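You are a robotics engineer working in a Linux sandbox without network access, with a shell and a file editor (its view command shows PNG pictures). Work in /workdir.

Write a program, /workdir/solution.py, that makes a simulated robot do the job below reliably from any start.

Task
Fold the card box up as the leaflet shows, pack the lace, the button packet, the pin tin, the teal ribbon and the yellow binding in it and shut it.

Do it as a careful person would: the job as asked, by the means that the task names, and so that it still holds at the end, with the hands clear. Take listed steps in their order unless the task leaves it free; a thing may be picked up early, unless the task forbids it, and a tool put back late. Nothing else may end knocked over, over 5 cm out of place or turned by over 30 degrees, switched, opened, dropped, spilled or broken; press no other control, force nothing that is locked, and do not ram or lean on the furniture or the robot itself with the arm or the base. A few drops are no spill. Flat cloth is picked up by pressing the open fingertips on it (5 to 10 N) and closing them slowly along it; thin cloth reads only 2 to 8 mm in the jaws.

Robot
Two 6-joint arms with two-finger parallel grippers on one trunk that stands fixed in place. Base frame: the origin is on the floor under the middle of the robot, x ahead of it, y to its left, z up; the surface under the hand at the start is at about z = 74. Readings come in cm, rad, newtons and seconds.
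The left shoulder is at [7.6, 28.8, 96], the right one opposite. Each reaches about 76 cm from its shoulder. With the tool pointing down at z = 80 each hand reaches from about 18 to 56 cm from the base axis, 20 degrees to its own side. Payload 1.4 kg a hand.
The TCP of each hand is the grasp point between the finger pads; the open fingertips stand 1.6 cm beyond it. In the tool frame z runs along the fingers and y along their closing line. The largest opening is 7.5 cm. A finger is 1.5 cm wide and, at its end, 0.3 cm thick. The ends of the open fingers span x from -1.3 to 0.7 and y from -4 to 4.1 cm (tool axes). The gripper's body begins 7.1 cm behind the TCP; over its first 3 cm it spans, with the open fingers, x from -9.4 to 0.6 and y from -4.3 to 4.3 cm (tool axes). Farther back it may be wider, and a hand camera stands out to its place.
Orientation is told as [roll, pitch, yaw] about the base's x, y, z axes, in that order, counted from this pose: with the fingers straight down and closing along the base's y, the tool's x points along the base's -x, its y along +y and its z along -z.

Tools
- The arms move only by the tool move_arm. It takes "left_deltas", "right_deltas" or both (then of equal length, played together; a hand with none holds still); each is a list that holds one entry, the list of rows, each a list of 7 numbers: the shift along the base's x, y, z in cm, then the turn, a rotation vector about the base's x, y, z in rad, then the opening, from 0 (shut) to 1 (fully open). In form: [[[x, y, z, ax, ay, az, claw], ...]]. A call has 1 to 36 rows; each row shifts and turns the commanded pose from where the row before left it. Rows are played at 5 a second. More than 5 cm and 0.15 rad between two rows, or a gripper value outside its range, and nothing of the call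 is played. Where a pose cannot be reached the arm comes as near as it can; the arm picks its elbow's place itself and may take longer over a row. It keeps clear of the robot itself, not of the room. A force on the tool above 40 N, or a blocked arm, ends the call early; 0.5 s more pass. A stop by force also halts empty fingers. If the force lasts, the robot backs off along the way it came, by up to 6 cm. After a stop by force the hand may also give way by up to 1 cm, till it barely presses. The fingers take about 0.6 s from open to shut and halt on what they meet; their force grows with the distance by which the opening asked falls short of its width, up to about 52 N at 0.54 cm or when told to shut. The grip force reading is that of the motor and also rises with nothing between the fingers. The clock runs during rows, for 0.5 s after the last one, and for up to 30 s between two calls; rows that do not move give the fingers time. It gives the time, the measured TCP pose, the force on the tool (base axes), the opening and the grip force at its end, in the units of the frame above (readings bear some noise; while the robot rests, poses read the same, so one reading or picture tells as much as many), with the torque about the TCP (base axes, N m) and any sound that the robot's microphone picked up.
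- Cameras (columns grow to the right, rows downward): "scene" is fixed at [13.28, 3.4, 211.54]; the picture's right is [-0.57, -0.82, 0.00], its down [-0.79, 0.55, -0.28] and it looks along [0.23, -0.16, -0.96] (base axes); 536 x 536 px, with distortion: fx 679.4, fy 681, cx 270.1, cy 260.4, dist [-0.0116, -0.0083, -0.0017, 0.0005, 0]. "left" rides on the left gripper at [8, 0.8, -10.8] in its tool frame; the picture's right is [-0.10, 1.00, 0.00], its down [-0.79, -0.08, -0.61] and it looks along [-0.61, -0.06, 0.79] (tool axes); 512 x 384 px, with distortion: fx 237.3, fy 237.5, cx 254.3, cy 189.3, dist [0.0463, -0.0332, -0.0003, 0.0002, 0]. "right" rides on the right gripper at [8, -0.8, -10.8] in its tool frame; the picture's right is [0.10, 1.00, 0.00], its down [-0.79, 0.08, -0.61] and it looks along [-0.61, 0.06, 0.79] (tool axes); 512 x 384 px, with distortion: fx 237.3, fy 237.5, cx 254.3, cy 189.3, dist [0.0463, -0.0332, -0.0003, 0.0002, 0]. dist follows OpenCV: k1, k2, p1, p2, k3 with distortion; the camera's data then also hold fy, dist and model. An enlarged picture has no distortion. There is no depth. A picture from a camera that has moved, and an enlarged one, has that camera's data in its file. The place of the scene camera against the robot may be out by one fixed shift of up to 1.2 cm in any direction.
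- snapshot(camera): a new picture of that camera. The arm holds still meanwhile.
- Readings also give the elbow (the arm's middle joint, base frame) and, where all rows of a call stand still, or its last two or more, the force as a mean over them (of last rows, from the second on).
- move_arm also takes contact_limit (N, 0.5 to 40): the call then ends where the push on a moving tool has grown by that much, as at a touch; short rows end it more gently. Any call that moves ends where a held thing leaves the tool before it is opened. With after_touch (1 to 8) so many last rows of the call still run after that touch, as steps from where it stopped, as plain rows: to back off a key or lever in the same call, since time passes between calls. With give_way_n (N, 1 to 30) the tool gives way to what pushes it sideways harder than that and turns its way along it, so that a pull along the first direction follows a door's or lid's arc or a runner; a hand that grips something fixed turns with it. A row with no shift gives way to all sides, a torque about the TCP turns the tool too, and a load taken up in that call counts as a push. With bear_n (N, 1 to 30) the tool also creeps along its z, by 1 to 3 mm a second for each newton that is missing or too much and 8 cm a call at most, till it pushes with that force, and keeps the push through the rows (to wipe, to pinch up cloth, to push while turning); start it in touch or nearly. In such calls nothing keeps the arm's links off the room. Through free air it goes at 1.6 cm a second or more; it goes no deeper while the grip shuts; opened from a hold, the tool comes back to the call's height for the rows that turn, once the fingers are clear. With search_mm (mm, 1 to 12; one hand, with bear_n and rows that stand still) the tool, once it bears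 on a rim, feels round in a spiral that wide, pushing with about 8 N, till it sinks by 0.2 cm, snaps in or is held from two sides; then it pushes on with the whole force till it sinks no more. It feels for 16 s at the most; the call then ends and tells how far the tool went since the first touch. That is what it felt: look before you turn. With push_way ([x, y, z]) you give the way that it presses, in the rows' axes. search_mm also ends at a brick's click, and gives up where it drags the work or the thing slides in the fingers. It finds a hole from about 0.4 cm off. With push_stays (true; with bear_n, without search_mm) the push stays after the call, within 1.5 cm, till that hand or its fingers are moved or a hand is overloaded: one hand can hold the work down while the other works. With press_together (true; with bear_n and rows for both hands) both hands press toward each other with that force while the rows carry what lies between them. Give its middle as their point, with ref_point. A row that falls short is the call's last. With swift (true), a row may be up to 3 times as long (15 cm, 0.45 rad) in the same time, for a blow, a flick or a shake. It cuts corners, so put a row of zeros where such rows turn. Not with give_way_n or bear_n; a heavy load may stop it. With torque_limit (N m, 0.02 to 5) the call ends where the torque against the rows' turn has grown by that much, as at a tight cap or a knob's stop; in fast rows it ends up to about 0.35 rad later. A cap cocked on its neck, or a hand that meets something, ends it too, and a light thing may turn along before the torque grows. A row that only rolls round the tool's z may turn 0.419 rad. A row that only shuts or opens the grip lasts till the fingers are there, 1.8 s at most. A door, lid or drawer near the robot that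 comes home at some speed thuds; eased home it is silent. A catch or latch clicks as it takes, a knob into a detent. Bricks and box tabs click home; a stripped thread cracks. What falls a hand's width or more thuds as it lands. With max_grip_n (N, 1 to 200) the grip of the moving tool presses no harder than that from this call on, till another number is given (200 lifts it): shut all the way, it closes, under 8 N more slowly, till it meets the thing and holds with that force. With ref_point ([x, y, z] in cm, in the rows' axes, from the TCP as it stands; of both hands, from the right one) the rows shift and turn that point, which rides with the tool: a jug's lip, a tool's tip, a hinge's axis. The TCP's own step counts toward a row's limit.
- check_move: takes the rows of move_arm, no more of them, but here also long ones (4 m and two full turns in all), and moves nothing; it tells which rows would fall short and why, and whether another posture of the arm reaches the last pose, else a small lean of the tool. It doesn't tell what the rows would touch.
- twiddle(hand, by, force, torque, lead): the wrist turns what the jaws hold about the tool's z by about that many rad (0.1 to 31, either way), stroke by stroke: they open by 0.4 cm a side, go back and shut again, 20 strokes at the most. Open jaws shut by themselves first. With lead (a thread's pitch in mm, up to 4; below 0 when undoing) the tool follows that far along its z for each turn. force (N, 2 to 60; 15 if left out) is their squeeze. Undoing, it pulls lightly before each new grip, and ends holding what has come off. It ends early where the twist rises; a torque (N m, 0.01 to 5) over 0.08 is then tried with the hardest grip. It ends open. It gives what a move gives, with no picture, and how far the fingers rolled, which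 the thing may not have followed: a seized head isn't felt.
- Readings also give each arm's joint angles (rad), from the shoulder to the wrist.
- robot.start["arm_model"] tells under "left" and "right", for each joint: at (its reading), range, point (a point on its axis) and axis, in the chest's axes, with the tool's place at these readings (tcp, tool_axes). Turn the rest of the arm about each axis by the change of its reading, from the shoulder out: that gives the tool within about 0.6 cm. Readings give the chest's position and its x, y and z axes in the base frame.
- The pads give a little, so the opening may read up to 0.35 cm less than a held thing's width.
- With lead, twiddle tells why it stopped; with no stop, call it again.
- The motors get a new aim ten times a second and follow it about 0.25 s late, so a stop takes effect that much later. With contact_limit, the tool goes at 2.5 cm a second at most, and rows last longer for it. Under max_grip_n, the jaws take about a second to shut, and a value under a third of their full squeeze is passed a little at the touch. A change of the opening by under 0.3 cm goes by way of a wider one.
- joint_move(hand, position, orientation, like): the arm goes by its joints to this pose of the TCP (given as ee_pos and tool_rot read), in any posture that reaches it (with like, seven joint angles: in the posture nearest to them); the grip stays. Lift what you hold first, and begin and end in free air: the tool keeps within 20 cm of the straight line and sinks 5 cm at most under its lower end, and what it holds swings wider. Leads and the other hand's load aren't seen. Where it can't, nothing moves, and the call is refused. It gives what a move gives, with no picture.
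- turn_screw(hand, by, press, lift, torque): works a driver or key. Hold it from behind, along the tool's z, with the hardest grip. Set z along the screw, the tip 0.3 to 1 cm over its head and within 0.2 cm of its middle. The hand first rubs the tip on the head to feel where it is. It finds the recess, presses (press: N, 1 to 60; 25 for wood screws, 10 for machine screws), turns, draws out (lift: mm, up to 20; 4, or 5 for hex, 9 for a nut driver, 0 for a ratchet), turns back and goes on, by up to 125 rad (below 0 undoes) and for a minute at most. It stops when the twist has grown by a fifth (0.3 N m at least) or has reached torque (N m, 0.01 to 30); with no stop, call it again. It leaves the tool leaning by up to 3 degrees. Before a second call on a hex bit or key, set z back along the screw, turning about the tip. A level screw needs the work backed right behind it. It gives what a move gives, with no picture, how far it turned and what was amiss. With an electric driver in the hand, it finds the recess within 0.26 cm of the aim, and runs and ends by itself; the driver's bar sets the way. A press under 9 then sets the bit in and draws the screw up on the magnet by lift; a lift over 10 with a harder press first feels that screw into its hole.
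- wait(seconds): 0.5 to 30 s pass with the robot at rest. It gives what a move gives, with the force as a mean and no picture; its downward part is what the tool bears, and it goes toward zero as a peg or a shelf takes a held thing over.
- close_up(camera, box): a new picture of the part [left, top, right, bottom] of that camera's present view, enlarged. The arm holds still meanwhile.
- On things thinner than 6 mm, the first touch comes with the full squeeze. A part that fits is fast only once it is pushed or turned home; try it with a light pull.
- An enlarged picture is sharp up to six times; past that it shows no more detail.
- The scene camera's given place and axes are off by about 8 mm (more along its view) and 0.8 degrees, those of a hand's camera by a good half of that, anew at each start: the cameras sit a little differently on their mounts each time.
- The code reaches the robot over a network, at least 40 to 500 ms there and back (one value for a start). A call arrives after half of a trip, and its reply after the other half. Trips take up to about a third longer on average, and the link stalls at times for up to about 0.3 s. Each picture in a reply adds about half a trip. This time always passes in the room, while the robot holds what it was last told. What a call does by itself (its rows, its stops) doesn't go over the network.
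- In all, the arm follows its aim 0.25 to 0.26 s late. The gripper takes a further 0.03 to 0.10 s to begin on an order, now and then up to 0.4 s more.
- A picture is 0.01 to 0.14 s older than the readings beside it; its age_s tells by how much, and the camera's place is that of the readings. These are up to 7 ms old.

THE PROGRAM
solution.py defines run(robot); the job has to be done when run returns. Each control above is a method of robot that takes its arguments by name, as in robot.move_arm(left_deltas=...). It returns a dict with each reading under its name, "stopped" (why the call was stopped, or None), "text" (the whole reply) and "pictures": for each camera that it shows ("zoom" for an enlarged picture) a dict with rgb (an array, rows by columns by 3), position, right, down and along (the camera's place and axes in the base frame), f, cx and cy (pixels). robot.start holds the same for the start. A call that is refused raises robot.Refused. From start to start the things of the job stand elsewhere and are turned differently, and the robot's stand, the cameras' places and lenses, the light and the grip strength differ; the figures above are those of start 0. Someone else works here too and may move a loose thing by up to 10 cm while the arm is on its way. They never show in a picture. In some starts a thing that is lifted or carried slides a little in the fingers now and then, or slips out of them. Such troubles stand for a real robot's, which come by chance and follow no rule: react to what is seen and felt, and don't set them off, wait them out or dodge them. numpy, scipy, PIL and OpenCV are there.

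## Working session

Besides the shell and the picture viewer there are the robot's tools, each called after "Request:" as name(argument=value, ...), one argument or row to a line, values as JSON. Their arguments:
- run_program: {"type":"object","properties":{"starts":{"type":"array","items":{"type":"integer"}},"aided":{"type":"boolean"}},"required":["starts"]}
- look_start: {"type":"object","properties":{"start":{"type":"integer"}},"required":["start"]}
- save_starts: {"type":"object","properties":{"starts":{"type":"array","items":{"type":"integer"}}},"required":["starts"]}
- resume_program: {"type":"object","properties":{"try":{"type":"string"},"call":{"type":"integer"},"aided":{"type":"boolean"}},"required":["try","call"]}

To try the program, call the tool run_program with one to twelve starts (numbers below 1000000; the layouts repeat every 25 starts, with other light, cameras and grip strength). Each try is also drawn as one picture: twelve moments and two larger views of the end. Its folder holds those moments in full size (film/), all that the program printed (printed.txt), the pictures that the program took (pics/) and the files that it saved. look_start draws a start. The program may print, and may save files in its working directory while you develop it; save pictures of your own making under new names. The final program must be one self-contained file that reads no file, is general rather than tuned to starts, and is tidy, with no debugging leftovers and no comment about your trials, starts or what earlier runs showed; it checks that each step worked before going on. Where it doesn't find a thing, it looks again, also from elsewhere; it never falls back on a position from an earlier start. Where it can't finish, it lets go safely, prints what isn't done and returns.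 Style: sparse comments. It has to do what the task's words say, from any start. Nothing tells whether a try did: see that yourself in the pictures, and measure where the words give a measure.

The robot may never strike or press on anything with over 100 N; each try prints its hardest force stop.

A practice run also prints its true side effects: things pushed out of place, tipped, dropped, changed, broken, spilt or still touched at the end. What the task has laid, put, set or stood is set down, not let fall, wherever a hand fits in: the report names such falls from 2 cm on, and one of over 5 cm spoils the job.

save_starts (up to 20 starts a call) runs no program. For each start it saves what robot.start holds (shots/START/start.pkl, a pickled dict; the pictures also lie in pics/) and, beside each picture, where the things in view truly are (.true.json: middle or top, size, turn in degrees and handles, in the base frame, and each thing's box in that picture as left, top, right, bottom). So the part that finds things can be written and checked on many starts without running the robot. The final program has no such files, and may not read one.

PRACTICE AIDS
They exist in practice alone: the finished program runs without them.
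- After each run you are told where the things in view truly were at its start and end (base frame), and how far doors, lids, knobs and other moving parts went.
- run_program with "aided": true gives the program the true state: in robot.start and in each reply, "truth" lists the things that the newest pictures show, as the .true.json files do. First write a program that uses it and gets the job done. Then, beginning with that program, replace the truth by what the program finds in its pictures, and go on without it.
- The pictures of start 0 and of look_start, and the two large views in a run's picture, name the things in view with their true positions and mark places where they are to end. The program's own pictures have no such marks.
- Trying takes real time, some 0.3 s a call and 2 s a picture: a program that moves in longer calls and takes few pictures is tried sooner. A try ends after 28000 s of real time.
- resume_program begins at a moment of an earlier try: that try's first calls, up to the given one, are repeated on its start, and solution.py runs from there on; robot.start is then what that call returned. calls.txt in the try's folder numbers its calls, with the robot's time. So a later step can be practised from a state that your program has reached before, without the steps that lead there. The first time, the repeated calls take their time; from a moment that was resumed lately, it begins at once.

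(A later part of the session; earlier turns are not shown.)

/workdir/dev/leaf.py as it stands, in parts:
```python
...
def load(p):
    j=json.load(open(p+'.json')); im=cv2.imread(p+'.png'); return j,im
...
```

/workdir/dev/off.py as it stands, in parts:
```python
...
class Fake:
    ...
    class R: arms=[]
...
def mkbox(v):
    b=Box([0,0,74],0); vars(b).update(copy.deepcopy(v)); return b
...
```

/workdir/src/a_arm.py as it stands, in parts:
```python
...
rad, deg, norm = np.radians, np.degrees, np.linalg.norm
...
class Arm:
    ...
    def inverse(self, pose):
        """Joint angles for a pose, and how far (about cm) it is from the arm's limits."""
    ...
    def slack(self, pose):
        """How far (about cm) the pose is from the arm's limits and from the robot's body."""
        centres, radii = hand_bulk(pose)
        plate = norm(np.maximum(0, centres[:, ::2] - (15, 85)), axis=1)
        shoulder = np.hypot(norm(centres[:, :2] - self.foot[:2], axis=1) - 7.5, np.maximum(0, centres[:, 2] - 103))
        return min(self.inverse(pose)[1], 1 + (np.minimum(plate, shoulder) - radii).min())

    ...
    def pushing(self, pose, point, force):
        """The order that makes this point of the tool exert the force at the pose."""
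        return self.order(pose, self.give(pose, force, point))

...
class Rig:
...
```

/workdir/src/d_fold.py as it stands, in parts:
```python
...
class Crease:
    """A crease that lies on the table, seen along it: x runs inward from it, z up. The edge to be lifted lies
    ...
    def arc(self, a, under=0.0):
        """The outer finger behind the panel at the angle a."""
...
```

Request:
run_program(
  starts=[14,0,6,13,17,19],
  aided=true,
)

```text
start 14: the program ran to its end; ended at 375 s after 208 calls; force stops 0; side effects: none; picture: runs/082_start14/film.png
truly, at the start (base frame, cm): card box middle [40.1, -4.6, 74.1], turned 10.0 degrees; lace middle [35.9, 34.5, 74.9], turned 166.0 degrees; card box inside top [40.1, -4.4, 74.3], turned 10.0 degrees; button packet middle [62.3, 33.9, 74.9], turned -16.0 degrees; pin tin middle [60.5, -25.9, 74.9], turned -12.0 degrees; teal ribbon middle [42.0, -30.7, 74.9], turned 151.0 degrees; yellow binding middle [49.5, -43.3, 74.9], turned 73.0 degrees; card box left back ear middle [26.9, 3.7, 74.1], turned to 0.0 degrees (shut 90.0, open 0.0); card box left lid wing middle [26.0, 14.1, 74.1], turned to 0.0 degrees (shut 90.0, open 0.0); card box back wall middle [38.2, 5.8, 74.1], turned to -0.0 degrees (shut 90.0, open 0.0); card box left side middle [28.7, -6.6, 74.1], turned to 0.0 degrees (shut 90.0, open 0.0); card box lid middle [36.4, 15.7, 74.1], turned to 0.0 degrees (shut 90.0, open 0.0); card box left front ear middle [30.6, -17.2, 74.1], turned to -0.0 degrees (shut 90.0, open 0.0); card box front wall middle [42.0, -15.0, 74.1], turned to -0.0 degrees (shut 90.0, open 0.0); card box wall top middle [42.5, -17.7, 74.1], turned to -0.0 degrees (shut 90.0, open 0.0); card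 box lid flap middle [34.7, 25.2, 74.1], turned to 0.0 degrees (shut 90.0, open 0.0)
truly, at the end (base frame, cm): card box middle [41.0, -7.0, 74.2], turned 2.0 degrees; lace middle [35.9, 34.5, 74.9], turned 166.0 degrees; card box inside top [41.0, -6.9, 74.3], turned 2.0 degrees; button packet middle [62.3, 33.9, 74.9], turned -16.0 degrees; pin tin middle [60.5, -25.9, 74.9], turned -12.0 degrees; teal ribbon middle [44.3, -34.9, 74.9], turned 145.0 degrees; yellow binding middle [49.5, -43.3, 74.9], turned 73.0 degrees; card box lid flap middle [39.8, 23.2, 74.2], turned to 0.1 degrees (shut 90.0, open 0.0); card box inner wall middle [41.7, -23.0, 74.2], turned to 0.1 degrees (shut 90.0, open 0.0); card box lid middle [40.2, 13.6, 74.1], turned to 0.0 degrees (shut 90.0, open 0.0); card box left front ear middle [29.9, -18.2, 74.2], turned to 0.0 degrees (shut 90.0, open 0.0); card box wall top middle [41.5, -20.4, 74.2], turned to 0.1 degrees (shut 90.0, open 0.0); card box left lid wing middle [29.7, 13.5, 74.2], turned to 0.3 degrees (shut 90.0, open 0.0); card box front wall middle [41.4, -17.6, 74.2], turned to 0.0 degrees (shut 90.0, open 0.0); card box right lid wing middle [50.7, 14.3, 74.2], turned to 1.3 degrees (shut 90.0, open 0.0); card box back wall middle [40.6, 3.5, 74.1], turned to -0.0 degrees (shut 90.0, open 0.0)
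truly, parts that move: card box left back ear turns from 90 (shut) to 0 (open) degrees: 0 at the start, -0.1 to 0.2 on the way, 0.2 at the end; card box left lid wing turns from 90 (shut) to 0 (open) degrees: 0 at the start, 0 to 0.4 on the way, 0.3 at the end; card box back wall turns from 90 (shut) to 0 (open) degrees: -0 at the start, -0 to 3.7 on the way, -0 at the end; card box left side turns from 90 (shut) to 0 (open) degrees: 0 at the start, -0.1 to 3.8 on the way, 0.9 at the end; card box lid turns from 90 (shut) to 0 (open) degrees: 0 at the start, 0 to 0 on the way, 0 at the end; card box left front ear turns from 90 (shut) to 0 (open) degrees: -0 at the start, -0.1 to 0.1 on the way, 0 at the end; card box front wall turns from 90 (shut) to 0 (open) degrees: -0 at the start, -0 to 0.5 on the way, 0 at the end; card box wall top turns from 90 (shut) to 0 (open) degrees: -0 at the start, -0 to 0.1 on the way, 0.1 at the end
Not done: wall far wall does not succeed

start 0: the program ran to its end; ended at 1328 s after 771 calls; force stops 0; side effects: none; picture: runs/082_start0/film.png
truly, at the start (base frame, cm): card box middle [48.7, -11.3, 74.1], turned 39.0 degrees; lace middle [51.1, 27.0, 74.9], turned 42.0 degrees; card box inside top [48.6, -11.2, 74.3], turned 39.0 degrees; button packet middle [61.8, 9.2, 74.9], turned -35.0 degrees; pin tin middle [64.5, -29.8, 74.9], turned 90.0 degrees; teal ribbon middle [36.5, -30.5, 74.9], turned 99.0 degrees; yellow binding middle [51.0, -45.5, 74.9], turned -67.0 degrees; card box lid middle [35.8, 4.8, 74.1], turned to -0.0 degrees (shut 90.0, open 0.0); card box lid flap middle [29.8, 12.3, 74.1], turned to 0.0 degrees (shut 90.0, open 0.0); card box left lid wing middle [27.4, -1.6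, 74.1], turned to 0.0 degrees (shut 90.0, open 0.0); card box right lid wing middle [43.8, 11.6, 74.1], turned to 0.0 degrees (shut 90.0, open 0.0); card box left side middle [39.6, -18.6, 74.1], turned to 0.0 degrees (shut 90.0, open 0.0); card box back wall middle [42.1, -3.1, 74.1], turned to -0.0 degrees (shut 90.0, open 0.0); card box left back ear middle [33.1, -10.3, 74.1], turned to 0.0 degrees (shut 90.0, open 0.0); card box left front ear middle [46.4, -26.9, 74.1], turned to -0.0 degrees (shut 90.0, open 0.0); card box right back ear middle [51.1, 4.1, 74.1], turned to 0.0 degrees (shut 90.0, open 0.0)
truly, at the end (base frame, cm): card box middle [39.6, -8.3, 74.1], turned 7.0 degrees; lace middle [35.5, -5.0, 75.2], turned 8.0 degrees; card box inside top [39.6, -8.1, 74.3], turned 7.0 degrees; button packet middle [53.9, 32.2, 74.9], turned 2.0 degrees; pin tin middle [39.6, -11.1, 75.2], turned 97.0 degrees; teal ribbon middle [34.6, -11.7, 75.2], turned 107.0 degrees; yellow binding middle [44.8, -10.4, 75.2], turned -39.0 degrees; card box lid flap middle [36.4, 17.0, 86.6], turned to 53.5 degrees (shut 90.0, open 0.0); card box left lid wing middle [28.5, 8.6, 82.4], turned to 85.9 degrees (shut 90.0, open 0.0); card box lid middle [37.2, 10.4, 80.7], turned to -0.9 degrees (shut 90.0, open 0.0); card box wall top middle [40.6, -16.0, 79.0], turned to 79.9 degrees (shut 90.0, open 0.0); card box right lid wing middle [46.1, 10.8, 82.4], turned to 83.6 degrees (shut 90.0, open 0.0); card box front wall middle [40.6, -16.4, 76.6], turned to 89.5 degrees (shut 90.0, open 0.0); card box inner wall middle [40.6, -15.7, 76.7], turned to 99.1 degrees (shut 90.0, open 0.0); card box left side middle [30.5, -9.4, 76.6], turned to 89.4 degrees (shut 90.0,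 open 0.0); card box left back ear middle [32.1, -1.1, 76.6], turned to 84.2 degrees (shut 90.0, open 0.0)
truly, parts that move: card box lid turns from 90 (shut) to 0 (open) degrees: -0 at the start, -3.6 to 33.2 on the way, -0.9 at the end; card box lid flap turns from 90 (shut) to 0 (open) degrees: 0 at the start, -19.1 to 107.7 on the way, 53.5 at the end; card box left lid wing turns from 90 (shut) to 0 (open) degrees: 0 at the start, 0 to 164.3 on the way, 85.9 at the end; card box right lid wing turns from 90 (shut) to 0 (open) degrees: 0 at the start, 0 to 161.3 on the way, 83.6 at the end; card box left side turns from 90 (shut) to 0 (open) degrees: 0 at the start, 0 to 159.6 on the way, 89.4 at the end; card box back wall turns from 90 (shut) to 0 (open) degrees: -0 at the start, -1.4 to 90.5 on the way, 32.1 at the end; card box left back ear turns from 90 (shut) to 0 (open) degrees: 0 at the start, -73.7 to 162.9 on the way, 84.2 at the end; card box left front ear turns from 90 (shut) to 0 (open) degrees: -0 at the start, -67.9 to 158.1 on the way, 89.6 at the end
Not done: pack button packet does not succeed

start 6: the program ran to its end; ended at 451 s after 211 calls; force stops 0; side effects: none; picture: runs/082_start6/film.png
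truly, at the start (base frame, cm): card box middle [49.2, -11.8, 74.1], turned 12.0 degrees; lace middle [51.3, 34.4, 74.9], turned -86.0 degrees; card box inside top [49.1, -11.7, 74.3], turned 12.0 degrees; button packet middle [71.0, 32.6, 74.9], turned -90.0 degrees; pin tin middle [39.0, -35.6, 74.9], turned 112.0 degrees; teal ribbon middle [61.4, -42.0, 74.9], turned 150.0 degrees; yellow binding middle [65.0, -32.3, 74.9], turned -24.0 degrees; card box left side middle [37.9, -14.2, 74.1], turned to 0.0 degrees (shut 90.0, open 0.0); card box left back ear middle [35.7, -3.9, 74.1], turned to 0.0 degrees (shut 90.0, open 0.0); card box left front ear middle [40.1, -24.7, 74.1], turned to -0.0 degrees (shut 90.0, open 0.0); card box left lid wing middle [34.5, 6.5, 74.1], turned to 0.0 degrees (shut 90.0, open 0.0); card box back wall middle [47.0, -1.5, 74.1], turned to -0.0 degrees (shut 90.0, open 0.0); card box front wall middle [51.4, -22.2, 74.1], turned to -0.0 degrees (shut 90.0, open 0.0); card box wall top middle [51.9, -24.9, 74.1], turned to -0.0 degrees (shut 90.0, open 0.0); card box inner wall middle [52.5, -27.5, 74.1], turned to 0.0 degrees (shut 90.0, open 0.0); card box lid flap middle [42.9, 17.7, 74.1], turned to 0.0 degrees (shut 90.0, open 0.0)
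truly, at the end (base frame, cm): card box middle [34.0, -6.9, 74.2], turned -12.0 degrees; lace middle [51.3, 34.4, 74.9], turned -86.0 degrees; card box inside top [34.1, -6.7, 74.3], turned -12.0 degrees; button packet middle [71.0, 32.6, 74.9], turned -90.0 degrees; pin tin middle [39.0, -35.6, 74.9], turned 112.0 degrees; teal ribbon middle [61.4, -42.0, 74.9], turned 150.0 degrees; yellow binding middle [65.0, -32.3, 74.9], turned -24.0 degrees; card box inner wall middle [30.8, -22.6, 74.2], turned to -0.0 degrees (shut 90.0, open 0.0); card box wall top middle [31.3, -20.0, 74.2], turned to -0.0 degrees (shut 90.0, open 0.0); card box front wall middle [31.9, -17.3, 74.2], turned to 0.1 degrees (shut 90.0, open 0.0); card box right front ear middle [41.3, -19.4, 76.5], turned to 0.2 degrees (shut 90.0, open 0.0); card box left lid wing middle [27.9, 15.7, 74.2], turned to 0.1 degrees (shut 90.0, open 0.0); card box left back ear middle [24.9, 5.7, 74.2], turned to 0.1 degrees (shut 90.0, open 0.0); card box left front ear middle [20.5, -15.1, 74.2], turned to 0.0 degrees (shut 90.0, open 0.0); card box right side middle [43.5, -8.9, 76.5], turned to 76.9 degrees (shut 90.0, open 0.0); card box left side middle [22.7, -4.6, 74.2], turned to 1.0 degrees (shut 90.0, open 0.0)
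truly, parts that move: card box left side turns from 90 (shut) to 0 (open) degrees: 0 at the start, -1.6 to 5.3 on the way, 1 at the end; card box left back ear turns from 90 (shut) to 0 (open) degrees: 0 at the start, 0 to 0.1 on the way, 0.1 at the end; card box left front ear turns from 90 (shut) to 0 (open) degrees: -0 at the start, -0 to -0 on the way, 0 at the end; card box left lid wing turns from 90 (shut) to 0 (open) degrees: 0 at the start, 0 to 0.2 on the way, 0.1 at the end; card box back wall turns from 90 (shut) to 0 (open) degrees: -0 at the start, -0 to 8.9 on the way, -0 at the end; card box front wall turns from 90 (shut) to 0 (open) degrees: -0 at the start, -0 to 0.2 on the way, 0.1 at the end; card box wall top turns from 90 (shut) to 0 (open) degrees: -0 at the start, -0 to -0 on the way, -0 at the end; card box inner wall turns from 90 (shut) to 0 (open) degrees: 0 at the start, 0 to 0 on the way, -0 at the end
Not done: slide 2 does not succeed

start 13: the program ran to its end; ended at 374 s after 215 calls; force stops 0; side effects: none; picture: runs/082_start13/film.png
truly, at the start (base frame, cm): card box middle [47.3, -4.8, 74.1], turned -23.0 degrees; lace middle [52.2, 38.5, 74.9], turned 70.0 degrees; card box inside top [47.4, -4.7, 74.3], turned -23.0 degrees; button packet middle [40.4, 28.5, 74.9], turned -7.0 degrees; pin tin middle [57.5, -28.9, 74.9], turned -21.0 degrees; teal ribbon middle [36.6, -44.4, 74.9], turned 10.0 degrees; yellow binding middle [56.0, -39.7, 74.9], turned 148.0 degrees; card box left side middle [36.6, -0.4, 74.1], turned to 0.0 degrees (shut 90.0, open 0.0); card box left back ear middle [40.7, 9.3, 74.1], turned to 0.0 degrees (shut 90.0, open 0.0); card box left front ear middle [32.5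, -10.3, 74.1], turned to -0.0 degrees (shut 90.0, open 0.0); card box left lid wing middle [45.6, 18.5, 74.1], turned to 0.0 degrees (shut 90.0, open 0.0); card box back wall middle [51.3, 4.9, 74.1], turned to -0.0 degrees (shut 90.0, open 0.0); card box front wall middle [43.2, -14.6, 74.1], turned to -0.0 degrees (shut 90.0, open 0.0); card box wall top middle [42.2, -17.1, 74.1], turned to -0.0 degrees (shut 90.0, open 0.0); card box inner wall middle [41.2, -19.6, 74.1], turned to 0.0 degrees (shut 90.0, open 0.0); card box lid middle [55.2, 14.2, 74.1], turned to 0.0 degrees (shut 90.0, open 0.0)
truly, at the end (base frame, cm): card box middle [38.5, -7.6, 74.1], turned -2.0 degrees; lace middle [52.2, 38.5, 74.9], turned 70.0 degrees; card box inside top [38.5, -7.5, 74.3], turned -2.0 degrees; button packet middle [38.3, 33.8, 74.9], turned 8.0 degrees; pin tin middle [50.4, -35.9, 74.9], turned -30.0 degrees; teal ribbon middle [36.6, -44.4, 74.9], turned 10.0 degrees; yellow binding middle [56.0, -39.7, 74.9], turned 148.0 degrees; card box inner wall middle [38.0, -23.6, 74.3], turned to -0.0 degrees (shut 90.0, open 0.0); card box wall top middle [38.1, -20.9, 74.2], turned to -0.0 degrees (shut 90.0, open 0.0); card box front wall middle [38.2, -18.2, 74.2], turned to 0.8 degrees (shut 90.0, open 0.0); card box left front ear middle [26.6, -18.0, 74.2], turned to 0.0 degrees (shut 90.0, open 0.0); card box left lid wing middle [28.5, 13.6, 74.2], turned to 0.2 degrees (shut 90.0, open 0.0); card box left back ear middle [27.2, 3.2, 74.2], turned to 0.0 degrees (shut 90.0, open 0.0); card box right front ear middle [49.7, -18.7, 74.5], turned to 0.0 degrees (shut 90.0, open 0.0); card box lid middle [39.0, 13.0, 74.1], turned to -0.0 degrees (shut 90.0,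 open 0.0); card box left side middle [26.9, -7.3, 74.2], turned to 1.3 degrees (shut 90.0, open 0.0)
truly, parts that move: card box left side turns from 90 (shut) to 0 (open) degrees: 0 at the start, -0.1 to 5.5 on the way, 1.3 at the end; card box left back ear turns from 90 (shut) to 0 (open) degrees: 0 at the start, 0 to 0 on the way, 0 at the end; card box left front ear turns from 90 (shut) to 0 (open) degrees: -0 at the start, -0 to -0 on the way, 0 at the end; card box left lid wing turns from 90 (shut) to 0 (open) degrees: 0 at the start, 0 to 0.2 on the way, 0.2 at the end; card box back wall turns from 90 (shut) to 0 (open) degrees: -0 at the start, -0 to 9.9 on the way, 0 at the end; card box front wall turns from 90 (shut) to 0 (open) degrees: -0 at the start, -0 to 1 on the way, 0.8 at the end; card box wall top turns from 90 (shut) to 0 (open) degrees: -0 at the start, -0 to -0 on the way, -0 at the end; card box inner wall turns from 90 (shut) to 0 (open) degrees: 0 at the start, 0 to 0 on the way, -0 at the end
Not done: wall far wall does not succeed

start 17: the program ran to its end; ended at 510 s after 231 calls; force stops 0; side effects: none; picture: runs/082_start17/film.png
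truly, at the start (base frame, cm): card box middle [33.5, -6.4, 74.1], turned 29.0 degrees; lace middle [33.7, 31.6, 74.9], turned 45.0 degrees; card box inside top [33.4, -6.2, 74.3], turned 29.0 degrees; button packet middle [23.2, 41.3, 74.9], turned 172.0 degrees; pin tin middle [34.5, -43.2, 74.9], turned 170.0 degrees; teal ribbon middle [50.7, -29.8, 74.9], turned 164.0 degrees; yellow binding middle [28.6, -35.2, 74.9], turned 50.0 degrees; card box back wall middle [28.4, 2.9, 74.1], turned to -0.0 degrees (shut 90.0, open 0.0); card box inner wall middle [41.1, -20.4, 74.1], turned to -0.0 degrees (shut 90.0, open 0.0); card box wall top middle [39.8, -18.1, 74.1], turned to -0.0 degrees (shut 90.0, open 0.0); card box lid middle [23.6, 11.7, 74.1], turned to -0.0 degrees (shut 90.0, open 0.0); card box front wall middle [38.5, -15.7, 74.1], turned to -0.0 degrees (shut 90.0, open 0.0); card box left front ear middle [28.5, -21.3, 74.1], turned to -0.0 degrees (shut 90.0, open 0.0); card box left back ear middle [18.3, -2.7, 74.1], turned to 0.0 degrees (shut 90.0, open 0.0); card box right back ear middle [38.5, 8.4, 74.1], turned to 0.0 degrees (shut 90.0, open 0.0); card box left lid wing middle [14.2, 6.9, 74.1], turned to 0.0 degrees (shut 90.0, open 0.0)
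truly, at the end (base frame, cm): card box middle [39.2, -7.7, 74.1], turned 3.0 degrees; lace middle [33.7, 31.6, 74.9], turned 45.0 degrees; card box inside top [39.2, -7.6, 74.3], turned 3.0 degrees; button packet middle [23.2, 41.3, 74.9], turned 172.0 degrees; pin tin middle [34.5, -43.2, 74.9], turned 170.0 degrees; teal ribbon middle [51.2, -35.4, 74.9], turned 158.0 degrees; yellow binding middle [28.6, -35.2, 74.9], turned 50.0 degrees; card box inner wall middle [40.1, -23.7, 74.2], turned to -0.0 degrees (shut 90.0, open 0.0); card box wall top middle [39.9, -21.0, 74.2], turned to -0.0 degrees (shut 90.0, open 0.0); card box front wall middle [39.8, -18.3, 74.2], turned to 0.2 degrees (shut 90.0, open 0.0); card box left front ear middle [28.3, -19.1, 74.2], turned to -0.0 degrees (shut 90.0, open 0.0); card box lid flap middle [37.5, 22.4, 74.2], turned to 0.2 degrees (shut 90.0, open 0.0); card box right front ear middle [51.3, -17.8, 74.6], turned to 0.0 degrees (shut 90.0, open 0.0); card box lid middle [38.1, 12.8, 74.2], turned to -0.0 degrees (shut 90.0, open 0.0); card box left lid wing middle [27.5, 12.6, 74.2], turned to 0.2 degrees (shut 90.0, open 0.0); card box right lid wing middle [48.6, 13.7, 74.2], turned to 1.4 degrees (shut 90.0, open 0.0)
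truly, parts that move: card box back wall turns from 90 (shut) to 0 (open) degrees: -0 at the start, -0 to 9.6 on the way, 0 at the end; card box inner wall turns from 90 (shut) to 0 (open) degrees: -0 at the start, -0 to -0 on the way, -0 at the end; card box wall top turns from 90 (shut) to 0 (open) degrees: -0 at the start, -0 to -0 on the way, -0 at the end; card box lid turns from 90 (shut) to 0 (open) degrees: -0 at the start, -0.7 to -0 on the way, -0 at the end; card box front wall turns from 90 (shut) to 0 (open) degrees: -0 at the start, -0 to 0.2 on the way, 0.2 at the end; card box left front ear turns from 90 (shut) to 0 (open) degrees: -0 at the start, -0 to -0 on the way, -0 at the end; card box left back ear turns from 90 (shut) to 0 (open) degrees: 0 at the start, 0 to 0.2 on the way, -0 at the end; card box right back ear turns from 90 (shut) to 0 (open) degrees: 0 at the start, 0 to 0.7 on the way, 0.7 at the end
Not done: wall far wall does not succeed

start 19: the program ran to its end; ended at 488 s after 223 calls; force stops 0; side effects: none; picture: runs/082_start19/film.png
truly, at the start (base frame, cm): card box middle [52.6, -19.3, 74.1], turned -19.0 degrees; lace middle [52.9, 23.4, 74.9], turned 62.0 degrees; card box inside top [52.7, -19.2, 74.3], turned -19.0 degrees; button packet middle [68.8, 23.3, 74.9], turned 103.0 degrees; pin tin middle [71.1, -26.8, 74.9], turned 170.0 degrees; teal ribbon middle [39.3, -40.9, 74.9], turned 177.0 degrees; yellow binding middle [64.1, -45.7, 74.9], turned -142.0 degrees; card box inner wall middle [47.5, -34.5, 74.1], turned to 0.0 degrees (shut 90.0, open 0.0); card box wall top middle [48.4, -32.0, 74.1], turned to -0.0 degrees (shut 90.0, open 0.0); card box left front ear middle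 [38.3, -25.8, 74.1], turned to -0.0 degrees (shut 90.0, open 0.0); card box front wall middle [49.3, -29.4, 74.1], turned to -0.0 degrees (shut 90.0, open 0.0)
truly, at the end (base frame, cm): card box middle [39.7, -7.9, 74.1], turned 1.0 degrees; lace middle [53.6, 33.8, 74.9], turned 4.0 degrees; card box inside top [39.7, -7.7, 74.3], turned 1.0 degrees; button packet middle [68.8, 23.3, 74.9], turned 103.0 degrees; pin tin middle [71.1, -26.8, 74.9], turned 170.0 degrees; teal ribbon middle [39.3, -40.9, 74.9], turned 177.0 degrees; yellow binding middle [64.1, -45.7, 74.9], turned -142.0 degrees; card box wall top middle [39.9, -21.2, 74.2], turned to -0.0 degrees (shut 90.0, open 0.0); card box inner wall middle [39.9, -23.9, 74.2], turned to -0.0 degrees (shut 90.0, open 0.0); card box front wall middle [39.8, -18.5, 74.2], turned to 0.2 degrees (shut 90.0, open 0.0); card box left front ear middle [28.3, -18.8, 74.2], turned to -0.0 degrees (shut 90.0, open 0.0); card box right front ear middle [49.8, -18.4, 76.5], turned to -12.5 degrees (shut 90.0, open 0.0); card box left lid wing middle [28.8, 12.9, 74.2], turned to 0.0 degrees (shut 90.0, open 0.0); card box lid middle [39.4, 12.7, 74.1], turned to -0.0 degrees (shut 90.0, open 0.0); card box lid flap middle [39.3, 22.3, 74.2], turned to 0.2 degrees (shut 90.0, open 0.0); card box left back ear middle [28.0, 2.5, 74.2], turned to 0.1 degrees (shut 90.0, open 0.0)
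truly, parts that move: card box inner wall turns from 90 (shut) to 0 (open) degrees: 0 at the start, 0 to 0 on the way, -0 at the end; card box wall top turns from 90 (shut) to 0 (open) degrees: -0 at the start, -0 to -0 on the way, -0 at the end; card box left front ear turns from 90 (shut) to 0 (open) degrees: -0 at the start, -0 to -0 on the way, -0 at the end; card box front wall turns from 90 (shut) to 0 (open) degrees: -0 at the start, -0 to 0.5 on the way, 0.2 at the end; card box right front ear turns from 90 (shut) to 0 (open) degrees: -0 at the start, -28.9 to -0 on the way, -12.5 at the end; card box left side turns from 90 (shut) to 0 (open) degrees: 0 at the start, -0.1 to 15.7 on the way, 1.6 at the end; card box right side turns from 90 (shut) to 0 (open) degrees: 0 at the start, 0 to 147.4 on the way, 85.4 at the end; card box left back ear turns from 90 (shut) to 0 (open) degrees: 0 at the start, 0 to 0.2 on the way, 0.1 at the end
Not done: wall near wall does not succeed
```

```bash
cd /workdir; for s in 14 13 17; do echo "### $s"; sed -n '/== calibrated/,$p' runs/082_start$s/log.txt | cut -c1-150 | sed 's/ fF[-0-9?]* fB[-0-9?]*//' | head -36; done
```

```text
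### 14
== calibrated | call 123 t227 cpu20 (39.4 -7.5 0) 
pair left [4, 1, 20, -23.1, 0] hold [11.06  3.23  1.75] [ 0.12  0.45 -0.88] room 2.4 merit 3.2
pin r tip [10.49  3.03 -0.08] F [ -2.81  -0.27 -15.61] w0.00 lag0.11 9.9 (39.4 -7.5 0) fW0
touch l tip [-15.22   3.36   0.25] F [ 1.04 -1.88 -6.94] w7.51 lag0.03 1.0 (39.4 -7.5 0) fW0
slide l tip [-13.57   3.68   0.27] F [ 7.26 -0.33 -0.82] w7.51 lag0.11 4.8 (39.4 -7.5 0) fW0
up l tip [-13.38   3.69   2.27] F [7.52 0.17 1.93] w7.51 lag0.12 5.6 (39.4 -7.5 0 tilt(5, 74.9)) fW5
up l tip [-13.07   3.68   5.7 ] F [7.8  0.06 1.49] w7.51 lag0.11 5.8 (39.7 -7.5 0 tilt(13, 76.2)) fW13
NOTE ['left hand out of reach, approached as far as the arm can: row 1 (row 1: the arm would meet the other arm; short by 0.9 cm and 0.035 rad)']
up l tip [-13.07   3.67   5.7 ] F [0. 0. 0.] w7.51 lag0.00 0.0 (39.7 -7.5 0 tilt(13, 76.2)) fW13
NOTE ['left hand out of reach, approached as far as the arm can: row 1 (row 1: the arm would meet the other arm; short by 0.5 cm and 0.0 rad)']
   look3 mis 0.00 off [-0.15 -0.84] -0.9 
== wall far wall | call 146 t269 cpu22 (41.0 -7.5 0) fw1
pair left [4, 1, 20, -23.1, 0] hold [11.05  3.23  1.75] [ 0.13  0.45 -0.88] room 2.4 merit 3.1
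pin r tip [10.59  2.88 -0.09] F [ -2.76  -0.13 -15.17] w0.00 lag0.11 9.8 (41.0 -7.5 0) fW-0
NOTE ['left hand out of reach, approached as far as the arm can: row 1 (row 1: the arm would meet the other arm; short by 1.8 cm and 0.07 rad)']
touch l tip [-15.01   3.33   0.23] F [ 0.7  -1.74 -6.27] w7.50 lag0.03 1.0 (41.0 -7.5 0) fW-0
slide l tip [-13.57   3.88   0.24] F [ 7.26 -0.68 -1.19] w7.51 lag0.13 5.0 (41.0 -7.5 0) fW0
up l tip [-13.5    3.86   2.16] F [ 7.49 -0.09  1.94] w7.51 lag0.13 5.9 (41.1 -7.5 0 tilt(5, 74.9)) fW5
NOTE ['left hand out of reach, approached as far as the arm can: row 5 (row 5: the arm would meet the other arm; short by 0.5 cm and 0.017 rad)']
up l tip [-13.27   3.84   4.4 ] F [0. 0. 0.] w7.51 lag0.00 0.0 (41.2 -7.5 0 tilt(10, 75.7)) fW10
NOTE ['left hand out of reach, approached as far as the arm can: row 1 (row 1: the arm would meet the other arm; short by 1.0 cm and 0.017 rad)']
up l tip [-13.27   3.84   4.4 ] F [0. 0. 0.] w7.51 lag0.00 0.0 (41.2 -7.5 0 tilt(10, 75.7)) fW10
NOTE ['left hand out of reach, approached as far as the arm can: row 1 (row 1: the arm would meet the other arm; short by 0.5 cm and 0.0 rad)']
   look4 mis 0.00 off [-0.12 -0.89] -1.0 
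== wall far wall | call 170 t312 cpu24 (43.8 -7.7 1) fW1? fw1
NOTE ["left hand out of reach, approached as far as the arm can: row 4 (row 4: the arm can't take that pose from this posture; short by 0.7 cm and 0.0
slid [ 7.75 -1.22 -0.27]
slid [ 5.71 -0.78 -0.03]
   look5 mis 0.00 off [-0.15 -0.8 ] -0.8 
== slide 2 | call 190 t344 cpu24 (43.8 -7.7 1) fW1? fw1
slid [-0.6   0.08  0.06]
slid [ 2.15  0.41 -0.03]
   look6 mis 0.00 off [-0.15 -0.9 ] -0.4 
== slide 2 | call 208 t374 cpu25 (41.0 -7.0 2) fW1? fw1
GIVEN UP wall far wall does not succeed
### 13
== calibrated | call 161 t253 cpu26 (38.4 -7.6 -2) 
pair left [4, 1, 30, -23.1, 0] hold [11.1   3.52  1.9 ] [ 0.11  0.46 -0.88] room 3.0 merit 3.3
pin r tip [ 9.5   3.86 -0.04] F [ -2.74  -0.13 -16.51] w0.01 lag0.13 9.9 (38.4 -7.6 -2) fW-0
slide l tip [-14.32   3.97  -0.71] F [ 7.56 -1.53 -2.73] w7.49 lag0.11 5.3 (38.4 -7.6 -2) fW0
up l tip [-14.18   4.01   1.31] F [ 7.96 -0.3  -0.45] w7.49 lag0.11 5.9 (38.4 -7.6 -2 tilt(5, 74.9)) fW5
up l tip [-13.82   4.02   4.69] F [ 8.14 -0.09 -0.18] w7.49 lag0.11 6.1 (38.6 -7.6 -2 tilt(13, 76.2)) fW13
up l tip [-13.24   4.09   8.16] F [ 8.16 -0.42 -2.06] w7.49 lag0.13 5.8 (39.1 -7.7 -2 tilt(22, 77.6)) fW22
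up l tip [-12.15   4.34  11.48] F [ 7.65 -1.06 -4.05] w7.49 lag0.13 5.4 (39.8 -7.7 -1 tilt(31, 78.9)) fW31
pair right [5, -1, 10, 4.8, 14] hold [-4.75 -5.31  1.75] [ 0.46 -0.1  -0.88] room 1.1 merit 7.4
NOTE ['right hand out of reach, approached as far as the arm can: row 31 (row 31: joint 4 at its end (1 is at the shoulder); short by 1.5 cm and 0.087
NOTE ['right hand out of reach, approached as far as the arm can: row 4 (row 4: joint 4 at its end (1 is at the shoulder); short by 0.8 cm and 0.07 ra
NOTE ['right hand out of reach, approached as far as the arm can: row 3 (row 3: joint 4 at its end (1 is at the shoulder); short by 0.5 cm and 0.052 r
TROUBLE the right hand cannot get where it is needed
   look4 mis 0.08 off [-0.74  0.04] 0.6 
== wall far wall | call 187 t312 cpu32 (38.4 -7.6 -2) nW1 fW8?
pair left [4, 1, 30, -23.1, 0] hold [11.1   3.52  1.9 ] [ 0.11  0.46 -0.88] room 3.0 merit 3.2
pin r tip [10.09  3.68 -0.04] F [ -2.74   0.19 -16.44] w0.00 lag0.12 9.8 (38.4 -7.6 -2 tilt(4, 74.8)) fW4
slide l tip [-14.19   3.97  -0.51] F [ 7.81 -2.36 -4.51] w7.53 lag0.12 5.2 (38.4 -7.6 -2 tilt(1, 74.4)) fW1
up l tip [-14.11   4.03   1.44] F [ 8.05 -0.83 -1.55] w7.53 lag0.12 5.8 (38.5 -7.6 -2 tilt(6, 75.2)) fW6
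up l tip [-13.73   4.02   5.11] F [ 8.18 -1.46 -2.97] w7.53 lag0.13 5.8 (38.8 -7.6 -2 tilt(16, 76.6)) fW16
up l tip [-12.98   4.09   8.68] F [ 7.82 -1.84 -4.79] w7.53 lag0.12 5.4 (39.3 -7.7 -2 tilt(25, 78.0)) fW25
up l tip [-11.86   4.29  11.82] F [ 7.16 -1.74 -5.45] w7.53 lag0.13 5.0 (40.0 -7.7 -1 tilt(34, 79.2)) fW33
pair right [5, -1, 10, 4.8, 14] hold [-4.75 -5.31  1.75] [ 0.46 -0.1  -0.88] room 1.1 merit 7.4
NOTE ['right hand out of reach, approached as far as the arm can: row 30 (row 30: joint 4 at its end (1 is at the shoulder); short by 0.7 cm and 0.052
NOTE ['right hand out of reach, approached as far as the arm can: row 5 (row 5: joint 4 at its end (1 is at the shoulder); short by 0.9 cm and 0.052 r
NOTE ['right hand out of reach, approached as far as the arm can: row 3 (row 3: joint 4 at its end (1 is at the shoulder); short by 0.8 cm and 0.07 ra
TROUBLE the right hand cannot get where it is needed
   look5 mis 0.08 off [-0.74  0.09] 0.6 
== wall far wall | call 214 t372 cpu36 (38.5 -7.6 -2) nW1 fW9? fw1?
GIVEN UP wall far wall does not succeed
### 17
== calibrated | call 155 t342 cpu32 (39.5 -7.9 3) 
pair right [4, -1, 30, -23.1, 0] hold [11.16  4.44  1.9 ] [ 0.06 -0.47 -0.88] room 3.4 merit 2.7
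pin l tip [ 9.52  3.81 -0.09] F [ -2.32   0.04 -15.46] w0.00 lag0.11 9.9 (39.5 -7.9 3) fW-0
touch r tip [-16.36   3.97   0.23] F [  2.66   6.32 -15.72] w7.49 lag0.04 1.0 (39.5 -7.9 3) fW-0
slide r tip [-14.49   3.33   0.28] F [ 7.42  1.95 -3.05] w7.50 lag0.14 5.8 (39.5 -7.9 3) fW0
up r tip [-14.33   3.37   2.16] F [ 7.01 -0.26  3.26] w7.50 lag0.14 6.7 (39.5 -7.9 3 tilt(4, 74.9)) fW4
up r tip [-13.89   3.32   5.69] F [7.51 0.5  1.39] w7.50 lag0.16 6.7 (39.7 -7.9 3 tilt(13, 76.2)) fW13
up r tip [-7.32  4.83 10.44] F [ 1.62  0.34 -1.44] w7.50 lag0.03 0.9 (39.4 -7.9 3) fW0
   look3 mis 0.01 off [-0.96 -0.12] -0.3 
== wall far wall | call 176 t384 cpu34 (39.4 -7.9 3) fW3? fw1
pair right [4, -1, 30, -23.1, 0] hold [11.16  4.44  1.9 ] [ 0.06 -0.47 -0.88] room 3.4 merit 2.8
pin l tip [ 9.58  3.98 -0.14] F [ -2.38   0.13 -15.2 ] w0.00 lag0.11 9.8 (39.4 -7.9 3 tilt(1, 74.3)) fW1
touch r tip [-16.3    4.01   0.26] F [  2.71   6.56 -16.23] w7.47 lag0.04 1.0 (39.4 -7.9 3 tilt(1, 74.3)) fW1
slide r tip [-14.45   3.06   0.3 ] F [ 7.57  2.99 -4.57] w7.48 lag0.15 5.9 (39.4 -7.9 3 tilt(1, 74.3)) fW1
up r tip [-14.22   3.08   2.45] F [ 7.63  2.04 -1.33] w7.48 lag0.16 6.6 (39.4 -7.9 3 tilt(6, 75.1)) fW6
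up r tip [-13.91   3.09   5.76] F [7.51 1.54 0.06] w7.48 lag0.16 6.7 (39.7 -7.9 3 tilt(14, 76.4)) fW14
up r tip [-13.07   3.03   9.26] F [ 7.42  2.08 -2.3 ] w7.48 lag0.17 6.0 (40.1 -7.8 3 tilt(23, 77.8)) fW23
up r tip [-12.03   3.03  12.43] F [ 6.95  2.26 -3.63] w7.48 lag0.17 5.4 (40.8 -7.8 3 tilt(32, 79.1)) fW32
pair right [5, -1, -20, 4.8, 14] hold [-6.02 -4.48  1.91] [ 0.24 -0.06 -0.97] room 2.2 merit 8.3
pin l tip [-7.11 -5.15 -0.05] F [  2.79  -0.1  -21.41] w0.00 lag0.12 9.8 (39.2 -7.8 3) fW9
touch r tip [14.42 -5.23  0.07] F [ 0.93  0.86 -2.59] w7.47 lag0.02 0.8 (39.2 -7.8 3) fW9
slide r tip [12.56 -5.27  0.09] F [-4.11  0.19 -2.46] w7.49 lag0.12 3.7 (39.2 -7.8 3) fW9
  . r tip [12.56 -5.23  0.58] F [-4.2   0.29  1.78] w7.49 lag0.10 2.6 (39.2 -7.8 3) fW13
  . r tip [12.36 -5.25  1.13] F [-4.08  0.51  1.2 ] w7.49 lag0.10 2.7 (39.2 -7.8 3) fW21
  . r tip [12.16 -5.25  1.41] F [-4.13  0.3   0.9 ] w7.26 lag0.10 2.7 (39.2 -7.8 3) fW24
  . r tip [12.13 -5.23  1.7 ] F [-4.42 -0.3   1.82] w6.21 lag0.10 2.7 (39.2 -7.8 3) fW27
  . r tip [ 9.53 -5.32  2.38] F [-0.48  0.45  0.77] w5.05 lag0.01 0.5 (39.2 -7.8 3) fW11
  . r tip [10.06 -5.02  3.79] F [-0.16  0.43  0.33] w3.57 lag0.01 0.3 (39.2 -7.8 3) fW11
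  . r tip [ 8.42 -5.08  3.41] F [0.03 0.13 0.3 ] w3.57 lag0.01 0.2 (39.2 -7.8 3) fW11
  . r tip [ 7.51 -5.23  3.06] F [-0.15 -0.18  0.65] w3.57 lag0.01 0.2 (39.2 -7.8 3) fW11
  . r tip [ 6.77 -5.48  2.78] F [-0.2  -0.02  0.57] w3.57 lag0.00 0.2 (39.2 -7.8 3) fW11
  . r tip [ 6.07 -5.58  2.6 ] F [-0.07  0.05  0.43] w3.57 lag0.01 0.2 (39.2 -7.8 3) fW11
  . r tip [ 5.57 -5.76  2.42] F [ 0.18  0.34 -0.05] w3.57 lag0.00 0.2 (39.2 -7.7 3) fW11
  . r tip [ 5.49 -5.58  2.58] F [0.32 0.35 0.15] w3.57 lag0.01 0.4 (39.2 -7.7 3) fW11
press r tip [ 0.62 -6.81  0.27] F [-0.16  1.67 -4.37] w3.60 lag0.03 1.3 (39.2 -7.7 3) fW11
press r tip [ 0.45 -6.7   0.16] F [-1.88  1.27 -8.32] w3.58 lag0.06 3.8 (39.2 -7.7 3) fW11
```

```bash
cd /workdir && for s in 6 19; do echo "### $s"; sed -n '/== calibrated/,$p' runs/082_start$s/log.txt | cut -c1-150 | sed 's/ [fn]F[-0-9?]* [fn]B[-0-9?]*//' | grep -v '^up\|^press' | head -52; done
```

```text
### 6
== calibrated | call 83 t187 cpu16 (37.7 -7.4 1) 
pair right [4, -1, 20, -23.1, 0] hold [11.17  4.72  1.75] [ 0.06 -0.47 -0.88] room 3.4 merit 4.0
pin l tip [10.5   4.46 -0.15] F [ -2.45   0.27 -15.37] w0.00 lag0.11 9.9 (37.7 -7.4 1) fW0
slide r tip [-13.26   4.19  -0.93] F [6.73 0.16 0.79] w7.51 lag0.10 5.0 (37.7 -7.4 1) fW0
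pair right [5, 1, 30, 4.8, 14] hold [2.54 0.58 1.82] [-0.02 -0.47 -0.88] room 2.2 merit 2.5
pin l tip [ 3.15  0.92 -0.12] F [  2.2   -0.15 -18.37] w0.00 lag0.20 9.8 (37.8 -7.6 1) fW8
touch r tip [15.28 -4.32  0.  ] F [ 0.49  0.44 -2.46] w7.46 lag0.02 0.7 (37.8 -7.6 1) fW8
slide r tip [13.67 -4.34 -0.  ] F [-4.77 -0.14 -1.95] w7.50 lag0.12 4.4 (37.8 -7.6 1) fW8
  . r tip [13.63 -4.29  0.54] F [-4.67  0.07  2.03] w7.50 lag0.12 3.5 (37.8 -7.6 1) fW14
  . r tip [13.55 -4.29  0.99] F [-5.07 -0.    2.04] w7.50 lag0.14 3.8 (37.8 -7.6 1) fW19
  . r tip [13.41 -4.32  1.32] F [-5.36 -0.18  1.88] w7.06 lag0.14 4.1 (37.7 -7.6 1) fW24
  . r tip [13.25 -4.46  1.57] F [-5.58 -0.46  3.06] w6.14 lag0.15 4.1 (37.7 -7.5 1) fW26
  . r tip [13.02 -4.51  2.13] F [-5.27 -0.5   4.14] w5.02 lag0.14 3.8 (37.6 -7.5 1) fW34
  . r tip [11.76 -4.5   3.49] F [-4.27 -0.21  3.48] w3.57 lag0.12 3.0 (37.6 -7.5 1) fW56
  . r tip [11.23 -4.55  3.77] F [-5.81 -0.18  2.91] w3.57 lag0.14 4.2 (37.6 -7.5 1) fW63
  . r tip [11.11 -4.56  3.71] F [-8.28 -0.53  3.88] w3.57 lag0.20 5.9 (37.6 -7.5 1) fW63
  . r tip [10.99 -4.55  3.89] F [-9.72 -0.52  2.9 ] w3.63 lag0.22 7.4 (37.2 -7.3 -1) fW65
  . r tip [10.82 -4.45  3.96] F [-10.41  -0.46   1.1 ] w3.61 lag0.25 8.5 (36.8 -7.0 -4) fW66
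NOTE ['stopped in row 2 (right hand): the arm was blocked (hand on something outside); the commanded pose is now the measured one']
   look2 mis 0.00 off [0.03 0.28] 0.9 
== wall far wall | call 130 t291 cpu20 (36.4 -6.9 -6) fW36? fw1
pair right [0, 1, 30, 4.8, 14] hold [2.44 5.48 1.82] [ 0.01 -0.47 -0.88] room 2.7 merit 3.4
pin l tip [ 2.97  6.31 -0.24] F [  2.51  -0.1  -21.62] w0.00 lag0.22 9.7 (36.4 -7.0 -6) fW36
touch r tip [14.29  1.    0.05] F [ 2.09  0.49 -4.78] w7.46 lag0.05 1.7 (36.4 -7.0 -6) fW13
slide r tip [13.38  1.07  0.06] F [-4.38 -0.98 -1.73] w7.50 lag0.13 4.3 (36.4 -7.0 -6) fW13
  . r tip [13.27  1.07  0.85] F [-3.96 -0.43  1.15] w7.50 lag0.10 3.1 (36.4 -7.0 -6) fW22
  . r tip [13.14  1.05  1.11] F [-4.1  -0.91  1.42] w7.50 lag0.12 3.2 (36.4 -7.0 -6) fW26
  . r tip [12.84  0.97  1.49] F [-3.99 -1.35  0.95] w7.04 lag0.13 3.3 (36.4 -7.0 -6) fW32
  . r tip [12.49  0.74  1.85] F [-3.55 -1.76  1.38] w6.10 lag0.11 3.0 (36.4 -6.9 -6) fW39
  . r tip [11.99  0.65  2.39] F [-2.53 -1.94  1.93] w5.06 lag0.10 2.2 (36.4 -6.9 -6) fW49
  . r tip [11.21  0.47  3.11] F [-1.86 -1.88  3.15] w3.55 lag0.08 1.5 (36.4 -6.9 -6) fW63
  . r tip [9.95 0.53 3.54] F [-2.11 -2.04  2.09] w3.54 lag0.08 1.8 (36.4 -6.9 -6) fW79
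  . r tip [9.22 0.47 3.63] F [-2.58 -2.12  1.26] w3.54 lag0.09 2.5 (36.4 -6.9 -6) fW89
  . r tip [8.78 0.49 3.55] F [-3.29 -2.3   0.69] w3.54 lag0.09 3.4 (36.4 -6.9 -6) fW95
  . r tip [7.42 0.44 3.19] F [-2.78 -2.58 -0.  ] w3.53 lag0.11 3.5 (36.4 -6.9 -6) fW118
  . r tip [6.93 0.32 2.94] F [-2.74 -2.45 -0.79] w3.54 lag0.10 3.7 (36.4 -6.9 -6) fW126
  . r tip [6.91 0.3  2.92] F [-3.09 -2.45 -0.37] w3.54 lag0.11 3.8 (36.4 -6.9 -6) fW126
NOTE ['stopped in row 1 (right hand): the arm was blocked (hand on something outside); the commanded pose is now the measured one']
   look3 mis 0.10 off [0.2 0.2] 0.4 
   look4 mis 0.01 off [0.1  0.18] 0.3 
== wall far wall | call 173 t371 cpu25 (32.2 -5.7 -17) fW77 fB-4? fw1?
slid [ 0.89  0.8  -0.01]
slid [-4.12 -0.13 -0.06]
   look5 mis 0.06 off [0.1  0.15] 0.8 
== slide 2 | call 191 t409 cpu25 (33.5 -6.5 -14) fW77 fB-4? fw1?
slid [ 1.    0.55 -0.  ]
slid [-2.57 -0.15  0.01]
   look6 mis 0.05 off [0.15 0.15] 1.0 
== slide 2 | call 209 t445 cpu26 (34.0 -6.9 -12) fW77 fB-4? fw1?
GIVEN UP slide 2 does not succeed
### 19
== calibrated | call 126 t273 cpu25 (39.1 -7.5 1) 
pair left [4, 1, 30, -23.1, 0] hold [11.07  3.23  1.75] [ 0.11  0.46 -0.88] room 3.6 merit 3.5
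pin r tip [ 9.3   2.99 -0.18] F [ -1.53  -0.29 -15.71] w0.00 lag0.12 9.8 (39.1 -7.5 1) fW-0
slide l tip [-14.57   3.43  -1.07] F [6.75 1.07 2.22] w7.48 lag0.11 5.2 (39.1 -7.5 1) fW0
pair right [5, -1, -20, 4.8, 14] hold [-2.76 -4.82  1.8 ] [ 0.27 -0.39 -0.88] room 1.3 merit 6.0
pin l tip [-3.73 -5.61  0.14] F [  1.47   0.08 -14.67] w0.01 lag0.13 10.0 (39.6 -8.0 2) fW8
touch r tip [13.25 -5.6   0.01] F [ 0.73  0.38 -2.16] w7.49 lag0.02 0.8 (39.6 -8.0 2) fW8
slide r tip [11.98 -5.56 -0.04] F [-5.39 -0.89 -1.18] w7.50 lag0.13 4.5 (39.6 -8.0 2) fW8
  . r tip [11.88 -5.52  0.84] F [-5.04 -0.25  1.42] w7.50 lag0.11 3.2 (39.6 -8.0 2) fW18
  . r tip [11.76 -5.5   1.24] F [-5.56 -0.53  1.34] w7.50 lag0.12 3.6 (39.6 -8.0 2) fW22
  . r tip [11.59 -5.51  1.51] F [-6.18 -1.12  1.27] w7.06 lag0.14 4.1 (39.6 -8.0 2) fW26
  . r tip [11.39 -5.56  1.91] F [-6.67 -1.77  1.93] w6.00 lag0.14 4.3 (39.6 -8.0 2) fW31
  . r tip [10.79 -5.61  2.79] F [-5.85 -1.54  1.32] w5.05 lag0.14 3.8 (39.6 -8.0 2) fW44
  . r tip [ 9.6  -5.58  3.84] F [-4.78 -1.07  0.7 ] w3.55 lag0.11 3.2 (39.6 -8.0 2) fW62
  . r tip [ 7.71 -5.55  4.16] F [-3.83 -0.23 -2.05] w3.54 lag0.09 3.6 (39.6 -8.0 2) fW86
  . r tip [ 6.73 -5.54  3.71] F [-3.8  -0.45 -2.63] w3.52 lag0.10 4.0 (39.6 -8.0 2) fW99
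  . r tip [ 5.21 -5.55  3.06] F [-2.93 -0.55 -3.13] w3.52 lag0.08 3.7 (39.6 -8.0 2) fW124
  . r tip [ 4.72 -5.59  2.69] F [-3.06 -1.18 -2.62] w3.52 lag0.07 3.8 (39.6 -8.0 2) fW135
  . r tip [ 4.68 -5.61  2.64] F [-3.27 -1.4  -3.  ] w3.58 lag0.10 4.3 (39.6 -8.0 2) fW135
  . r tip [ 4.61 -5.63  2.71] F [-3.47 -1.35 -2.7 ] w3.58 lag0.09 4.3 (39.6 -8.0 2) fW135
   look3 mis 0.01 off [-1.36 -0.67] -1.9 
== wall far wall | call 179 t387 cpu30 (39.6 -8.0 2) nW1 fW85?
pair left [5, 1, 30, 4.8, 14] hold [ 2.27 -0.76  1.75] [ 0.11  0.46 -0.88] room 4.3 merit 4.5
pin r tip [ 0.02 -0.66 -0.25] F [ -1.05  -0.63 -19.96] w0.00 lag0.15 9.5 (39.6 -8.0 2) nW1
slide l tip [-14.53   4.66  -0.97] F [6.32 0.7  1.52] w7.51 lag0.10 4.7 (39.6 -8.0 2) nW-0
  . l tip [-14.47   4.63  -0.91] F [6.49 1.8  6.09] w7.51 lag0.11 6.1 (39.6 -8.0 2) nW0
  . l tip [-14.46   4.64  -0.22] F [6.52 2.   6.1 ] w7.51 lag0.11 6.0 (39.6 -8.0 2) nW8
  . l tip [-14.34   4.68   0.24] F [4.36 3.04 7.85] w7.13 lag0.08 4.6 (39.6 -8.0 2) nW14
  . l tip [-14.71   4.76   1.3 ] F [3.75 2.36 6.67] w5.97 lag0.07 4.0 (39.7 -7.9 1) nW14
  . l tip [-11.38   3.42   4.01] F [-0.53  1.53  3.01] w5.11 lag0.01 0.5 (39.7 -7.9 1) nW0
   look4 mis 0.01 off [-1.36 -0.77] -1.5 
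== wall near wall | call 201 t438 cpu37 (39.7 -7.9 1) fW85?
pair left [5, 1, 30, 4.8, 14] hold [ 2.29 -0.48  1.9 ] [ 0.11  0.46 -0.88] room 2.6 merit 4.0
pin r tip [ 0.1  -0.76 -0.22] F [ -1.1   -0.22 -19.79] w0.00 lag0.10 9.5 (39.7 -7.9 1) nW0
slide l tip [-14.47   4.52  -0.96] F [6.39 0.44 1.06] w7.54 lag0.10 4.8 (39.6 -7.9 1) nW0
  . l tip [-14.51   4.47  -0.86] F [6.62 1.41 5.31] w7.54 lag0.11 6.2 (39.7 -7.9 1) nW1
  . l tip [-14.46   4.5   -0.22] F [6.57 1.58 5.41] w7.54 lag0.11 6.1 (39.7 -7.9 1) nW9
  . l tip [-14.37   4.54   0.27] F [4.48 2.32 6.63] w7.14 lag0.08 4.7 (39.7 -7.9 1) nW15
  . l tip [-14.54   4.83   1.18] F [3.63 2.47 7.2 ] w6.01 lag0.07 4.2 (39.7 -7.9 1) nW16
  . l tip [-11.86   3.97   3.78] F [0.85 0.18 1.41] w5.18 lag0.02 1.2 (39.7 -7.9 1) nW2
   look5 mis 0.01 off [-1.31 -0.72] -2.1 
== wall near wall | call 223 t486 cpu44 (39.7 -7.9 1) nW2? fW85?
GIVEN UP wall near wall does not succeed
```

```bash
cd /workdir && ls runs/082_start6/film; cat > /tmp/t4.py <<'E'
import sys; sys.path.insert(0,'dev')
from off import *
S=pickle.load(open('runs/082_start6/state83.pkl','rb'))
rig=Rig(Fake(6))
for a,(s,e) in zip(rig.arms,S['arms']): a.error=e; print(deg(e))
box=mkbox(S['box'])
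c=Crease(box,'far wall',5,1,30,4.8,14)
for a in (10,50,75,90,135):
    p,t,f=c.arc(a); print(a,deg(rig.right.inverse(p)[0]),deg(rig.right.inverse(rig.right.pushing(p,t,f))[0]),rig.right.slack(p),p.R[:,0],p.R[:,2])
print(deg(rig.right.limits.T))
E
python3 /tmp/t4.py
```

```text
00_0s.png
01_14s.png
02_37s.png
03_62s.png
04_87s.png
05_115s.png
06_145s.png
07_185s.png
08_235s.png
09_299s.png
10_364s.png
11_451s.png
[-0.54  0.44 -0.21  0.74  0.63  3.14]
[-0.39 -0.14  0.5  -1.17 -1.99 -1.61]
10 [ 16.78  59.84  64.41  57.4   58.57 -65.7 ] [ 17.79  59.82  64.64  65.92  58.47 -62.53] 4.954869463694941 [-0.18 -0.87 -0.46] [-0.17  0.49 -0.85]
50 [ 16.74  56.56  65.53  59.57  58.57 -65.75] [ 17.63  56.8   65.73  66.7   59.07 -62.88] 5.173466044862401 [-0.18 -0.87 -0.46] [-0.17  0.49 -0.85]
75 [ 17.73  46.87  82.07  46.54  60.15 -64.64] [ 18.63  47.22  82.41  53.61  60.55 -61.79] 8.894390813918442 [-0.13 -0.87 -0.48] [-0.09  0.49 -0.86]
90 [ 18.48  41.97  90.98  38.82  61.22 -63.92] [ 19.42  42.7   91.65  46.42  61.67 -60.96] 11.27402070738541 [-0.1  -0.86 -0.49] [-0.03  0.5  -0.87]
135 [ 20.28  34.62 106.79  25.11  62.94 -62.21] [ 21.11  36.29 107.93  32.39  64.28 -59.37] 16.081885311487866 [-0.06 -0.86 -0.5 ] [ 0.04  0.5  -0.87]
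[[-148.  -88.    2.  -88.    2. -118.]
 [ 173.  118.  175.   88.  178.  118.]]
```

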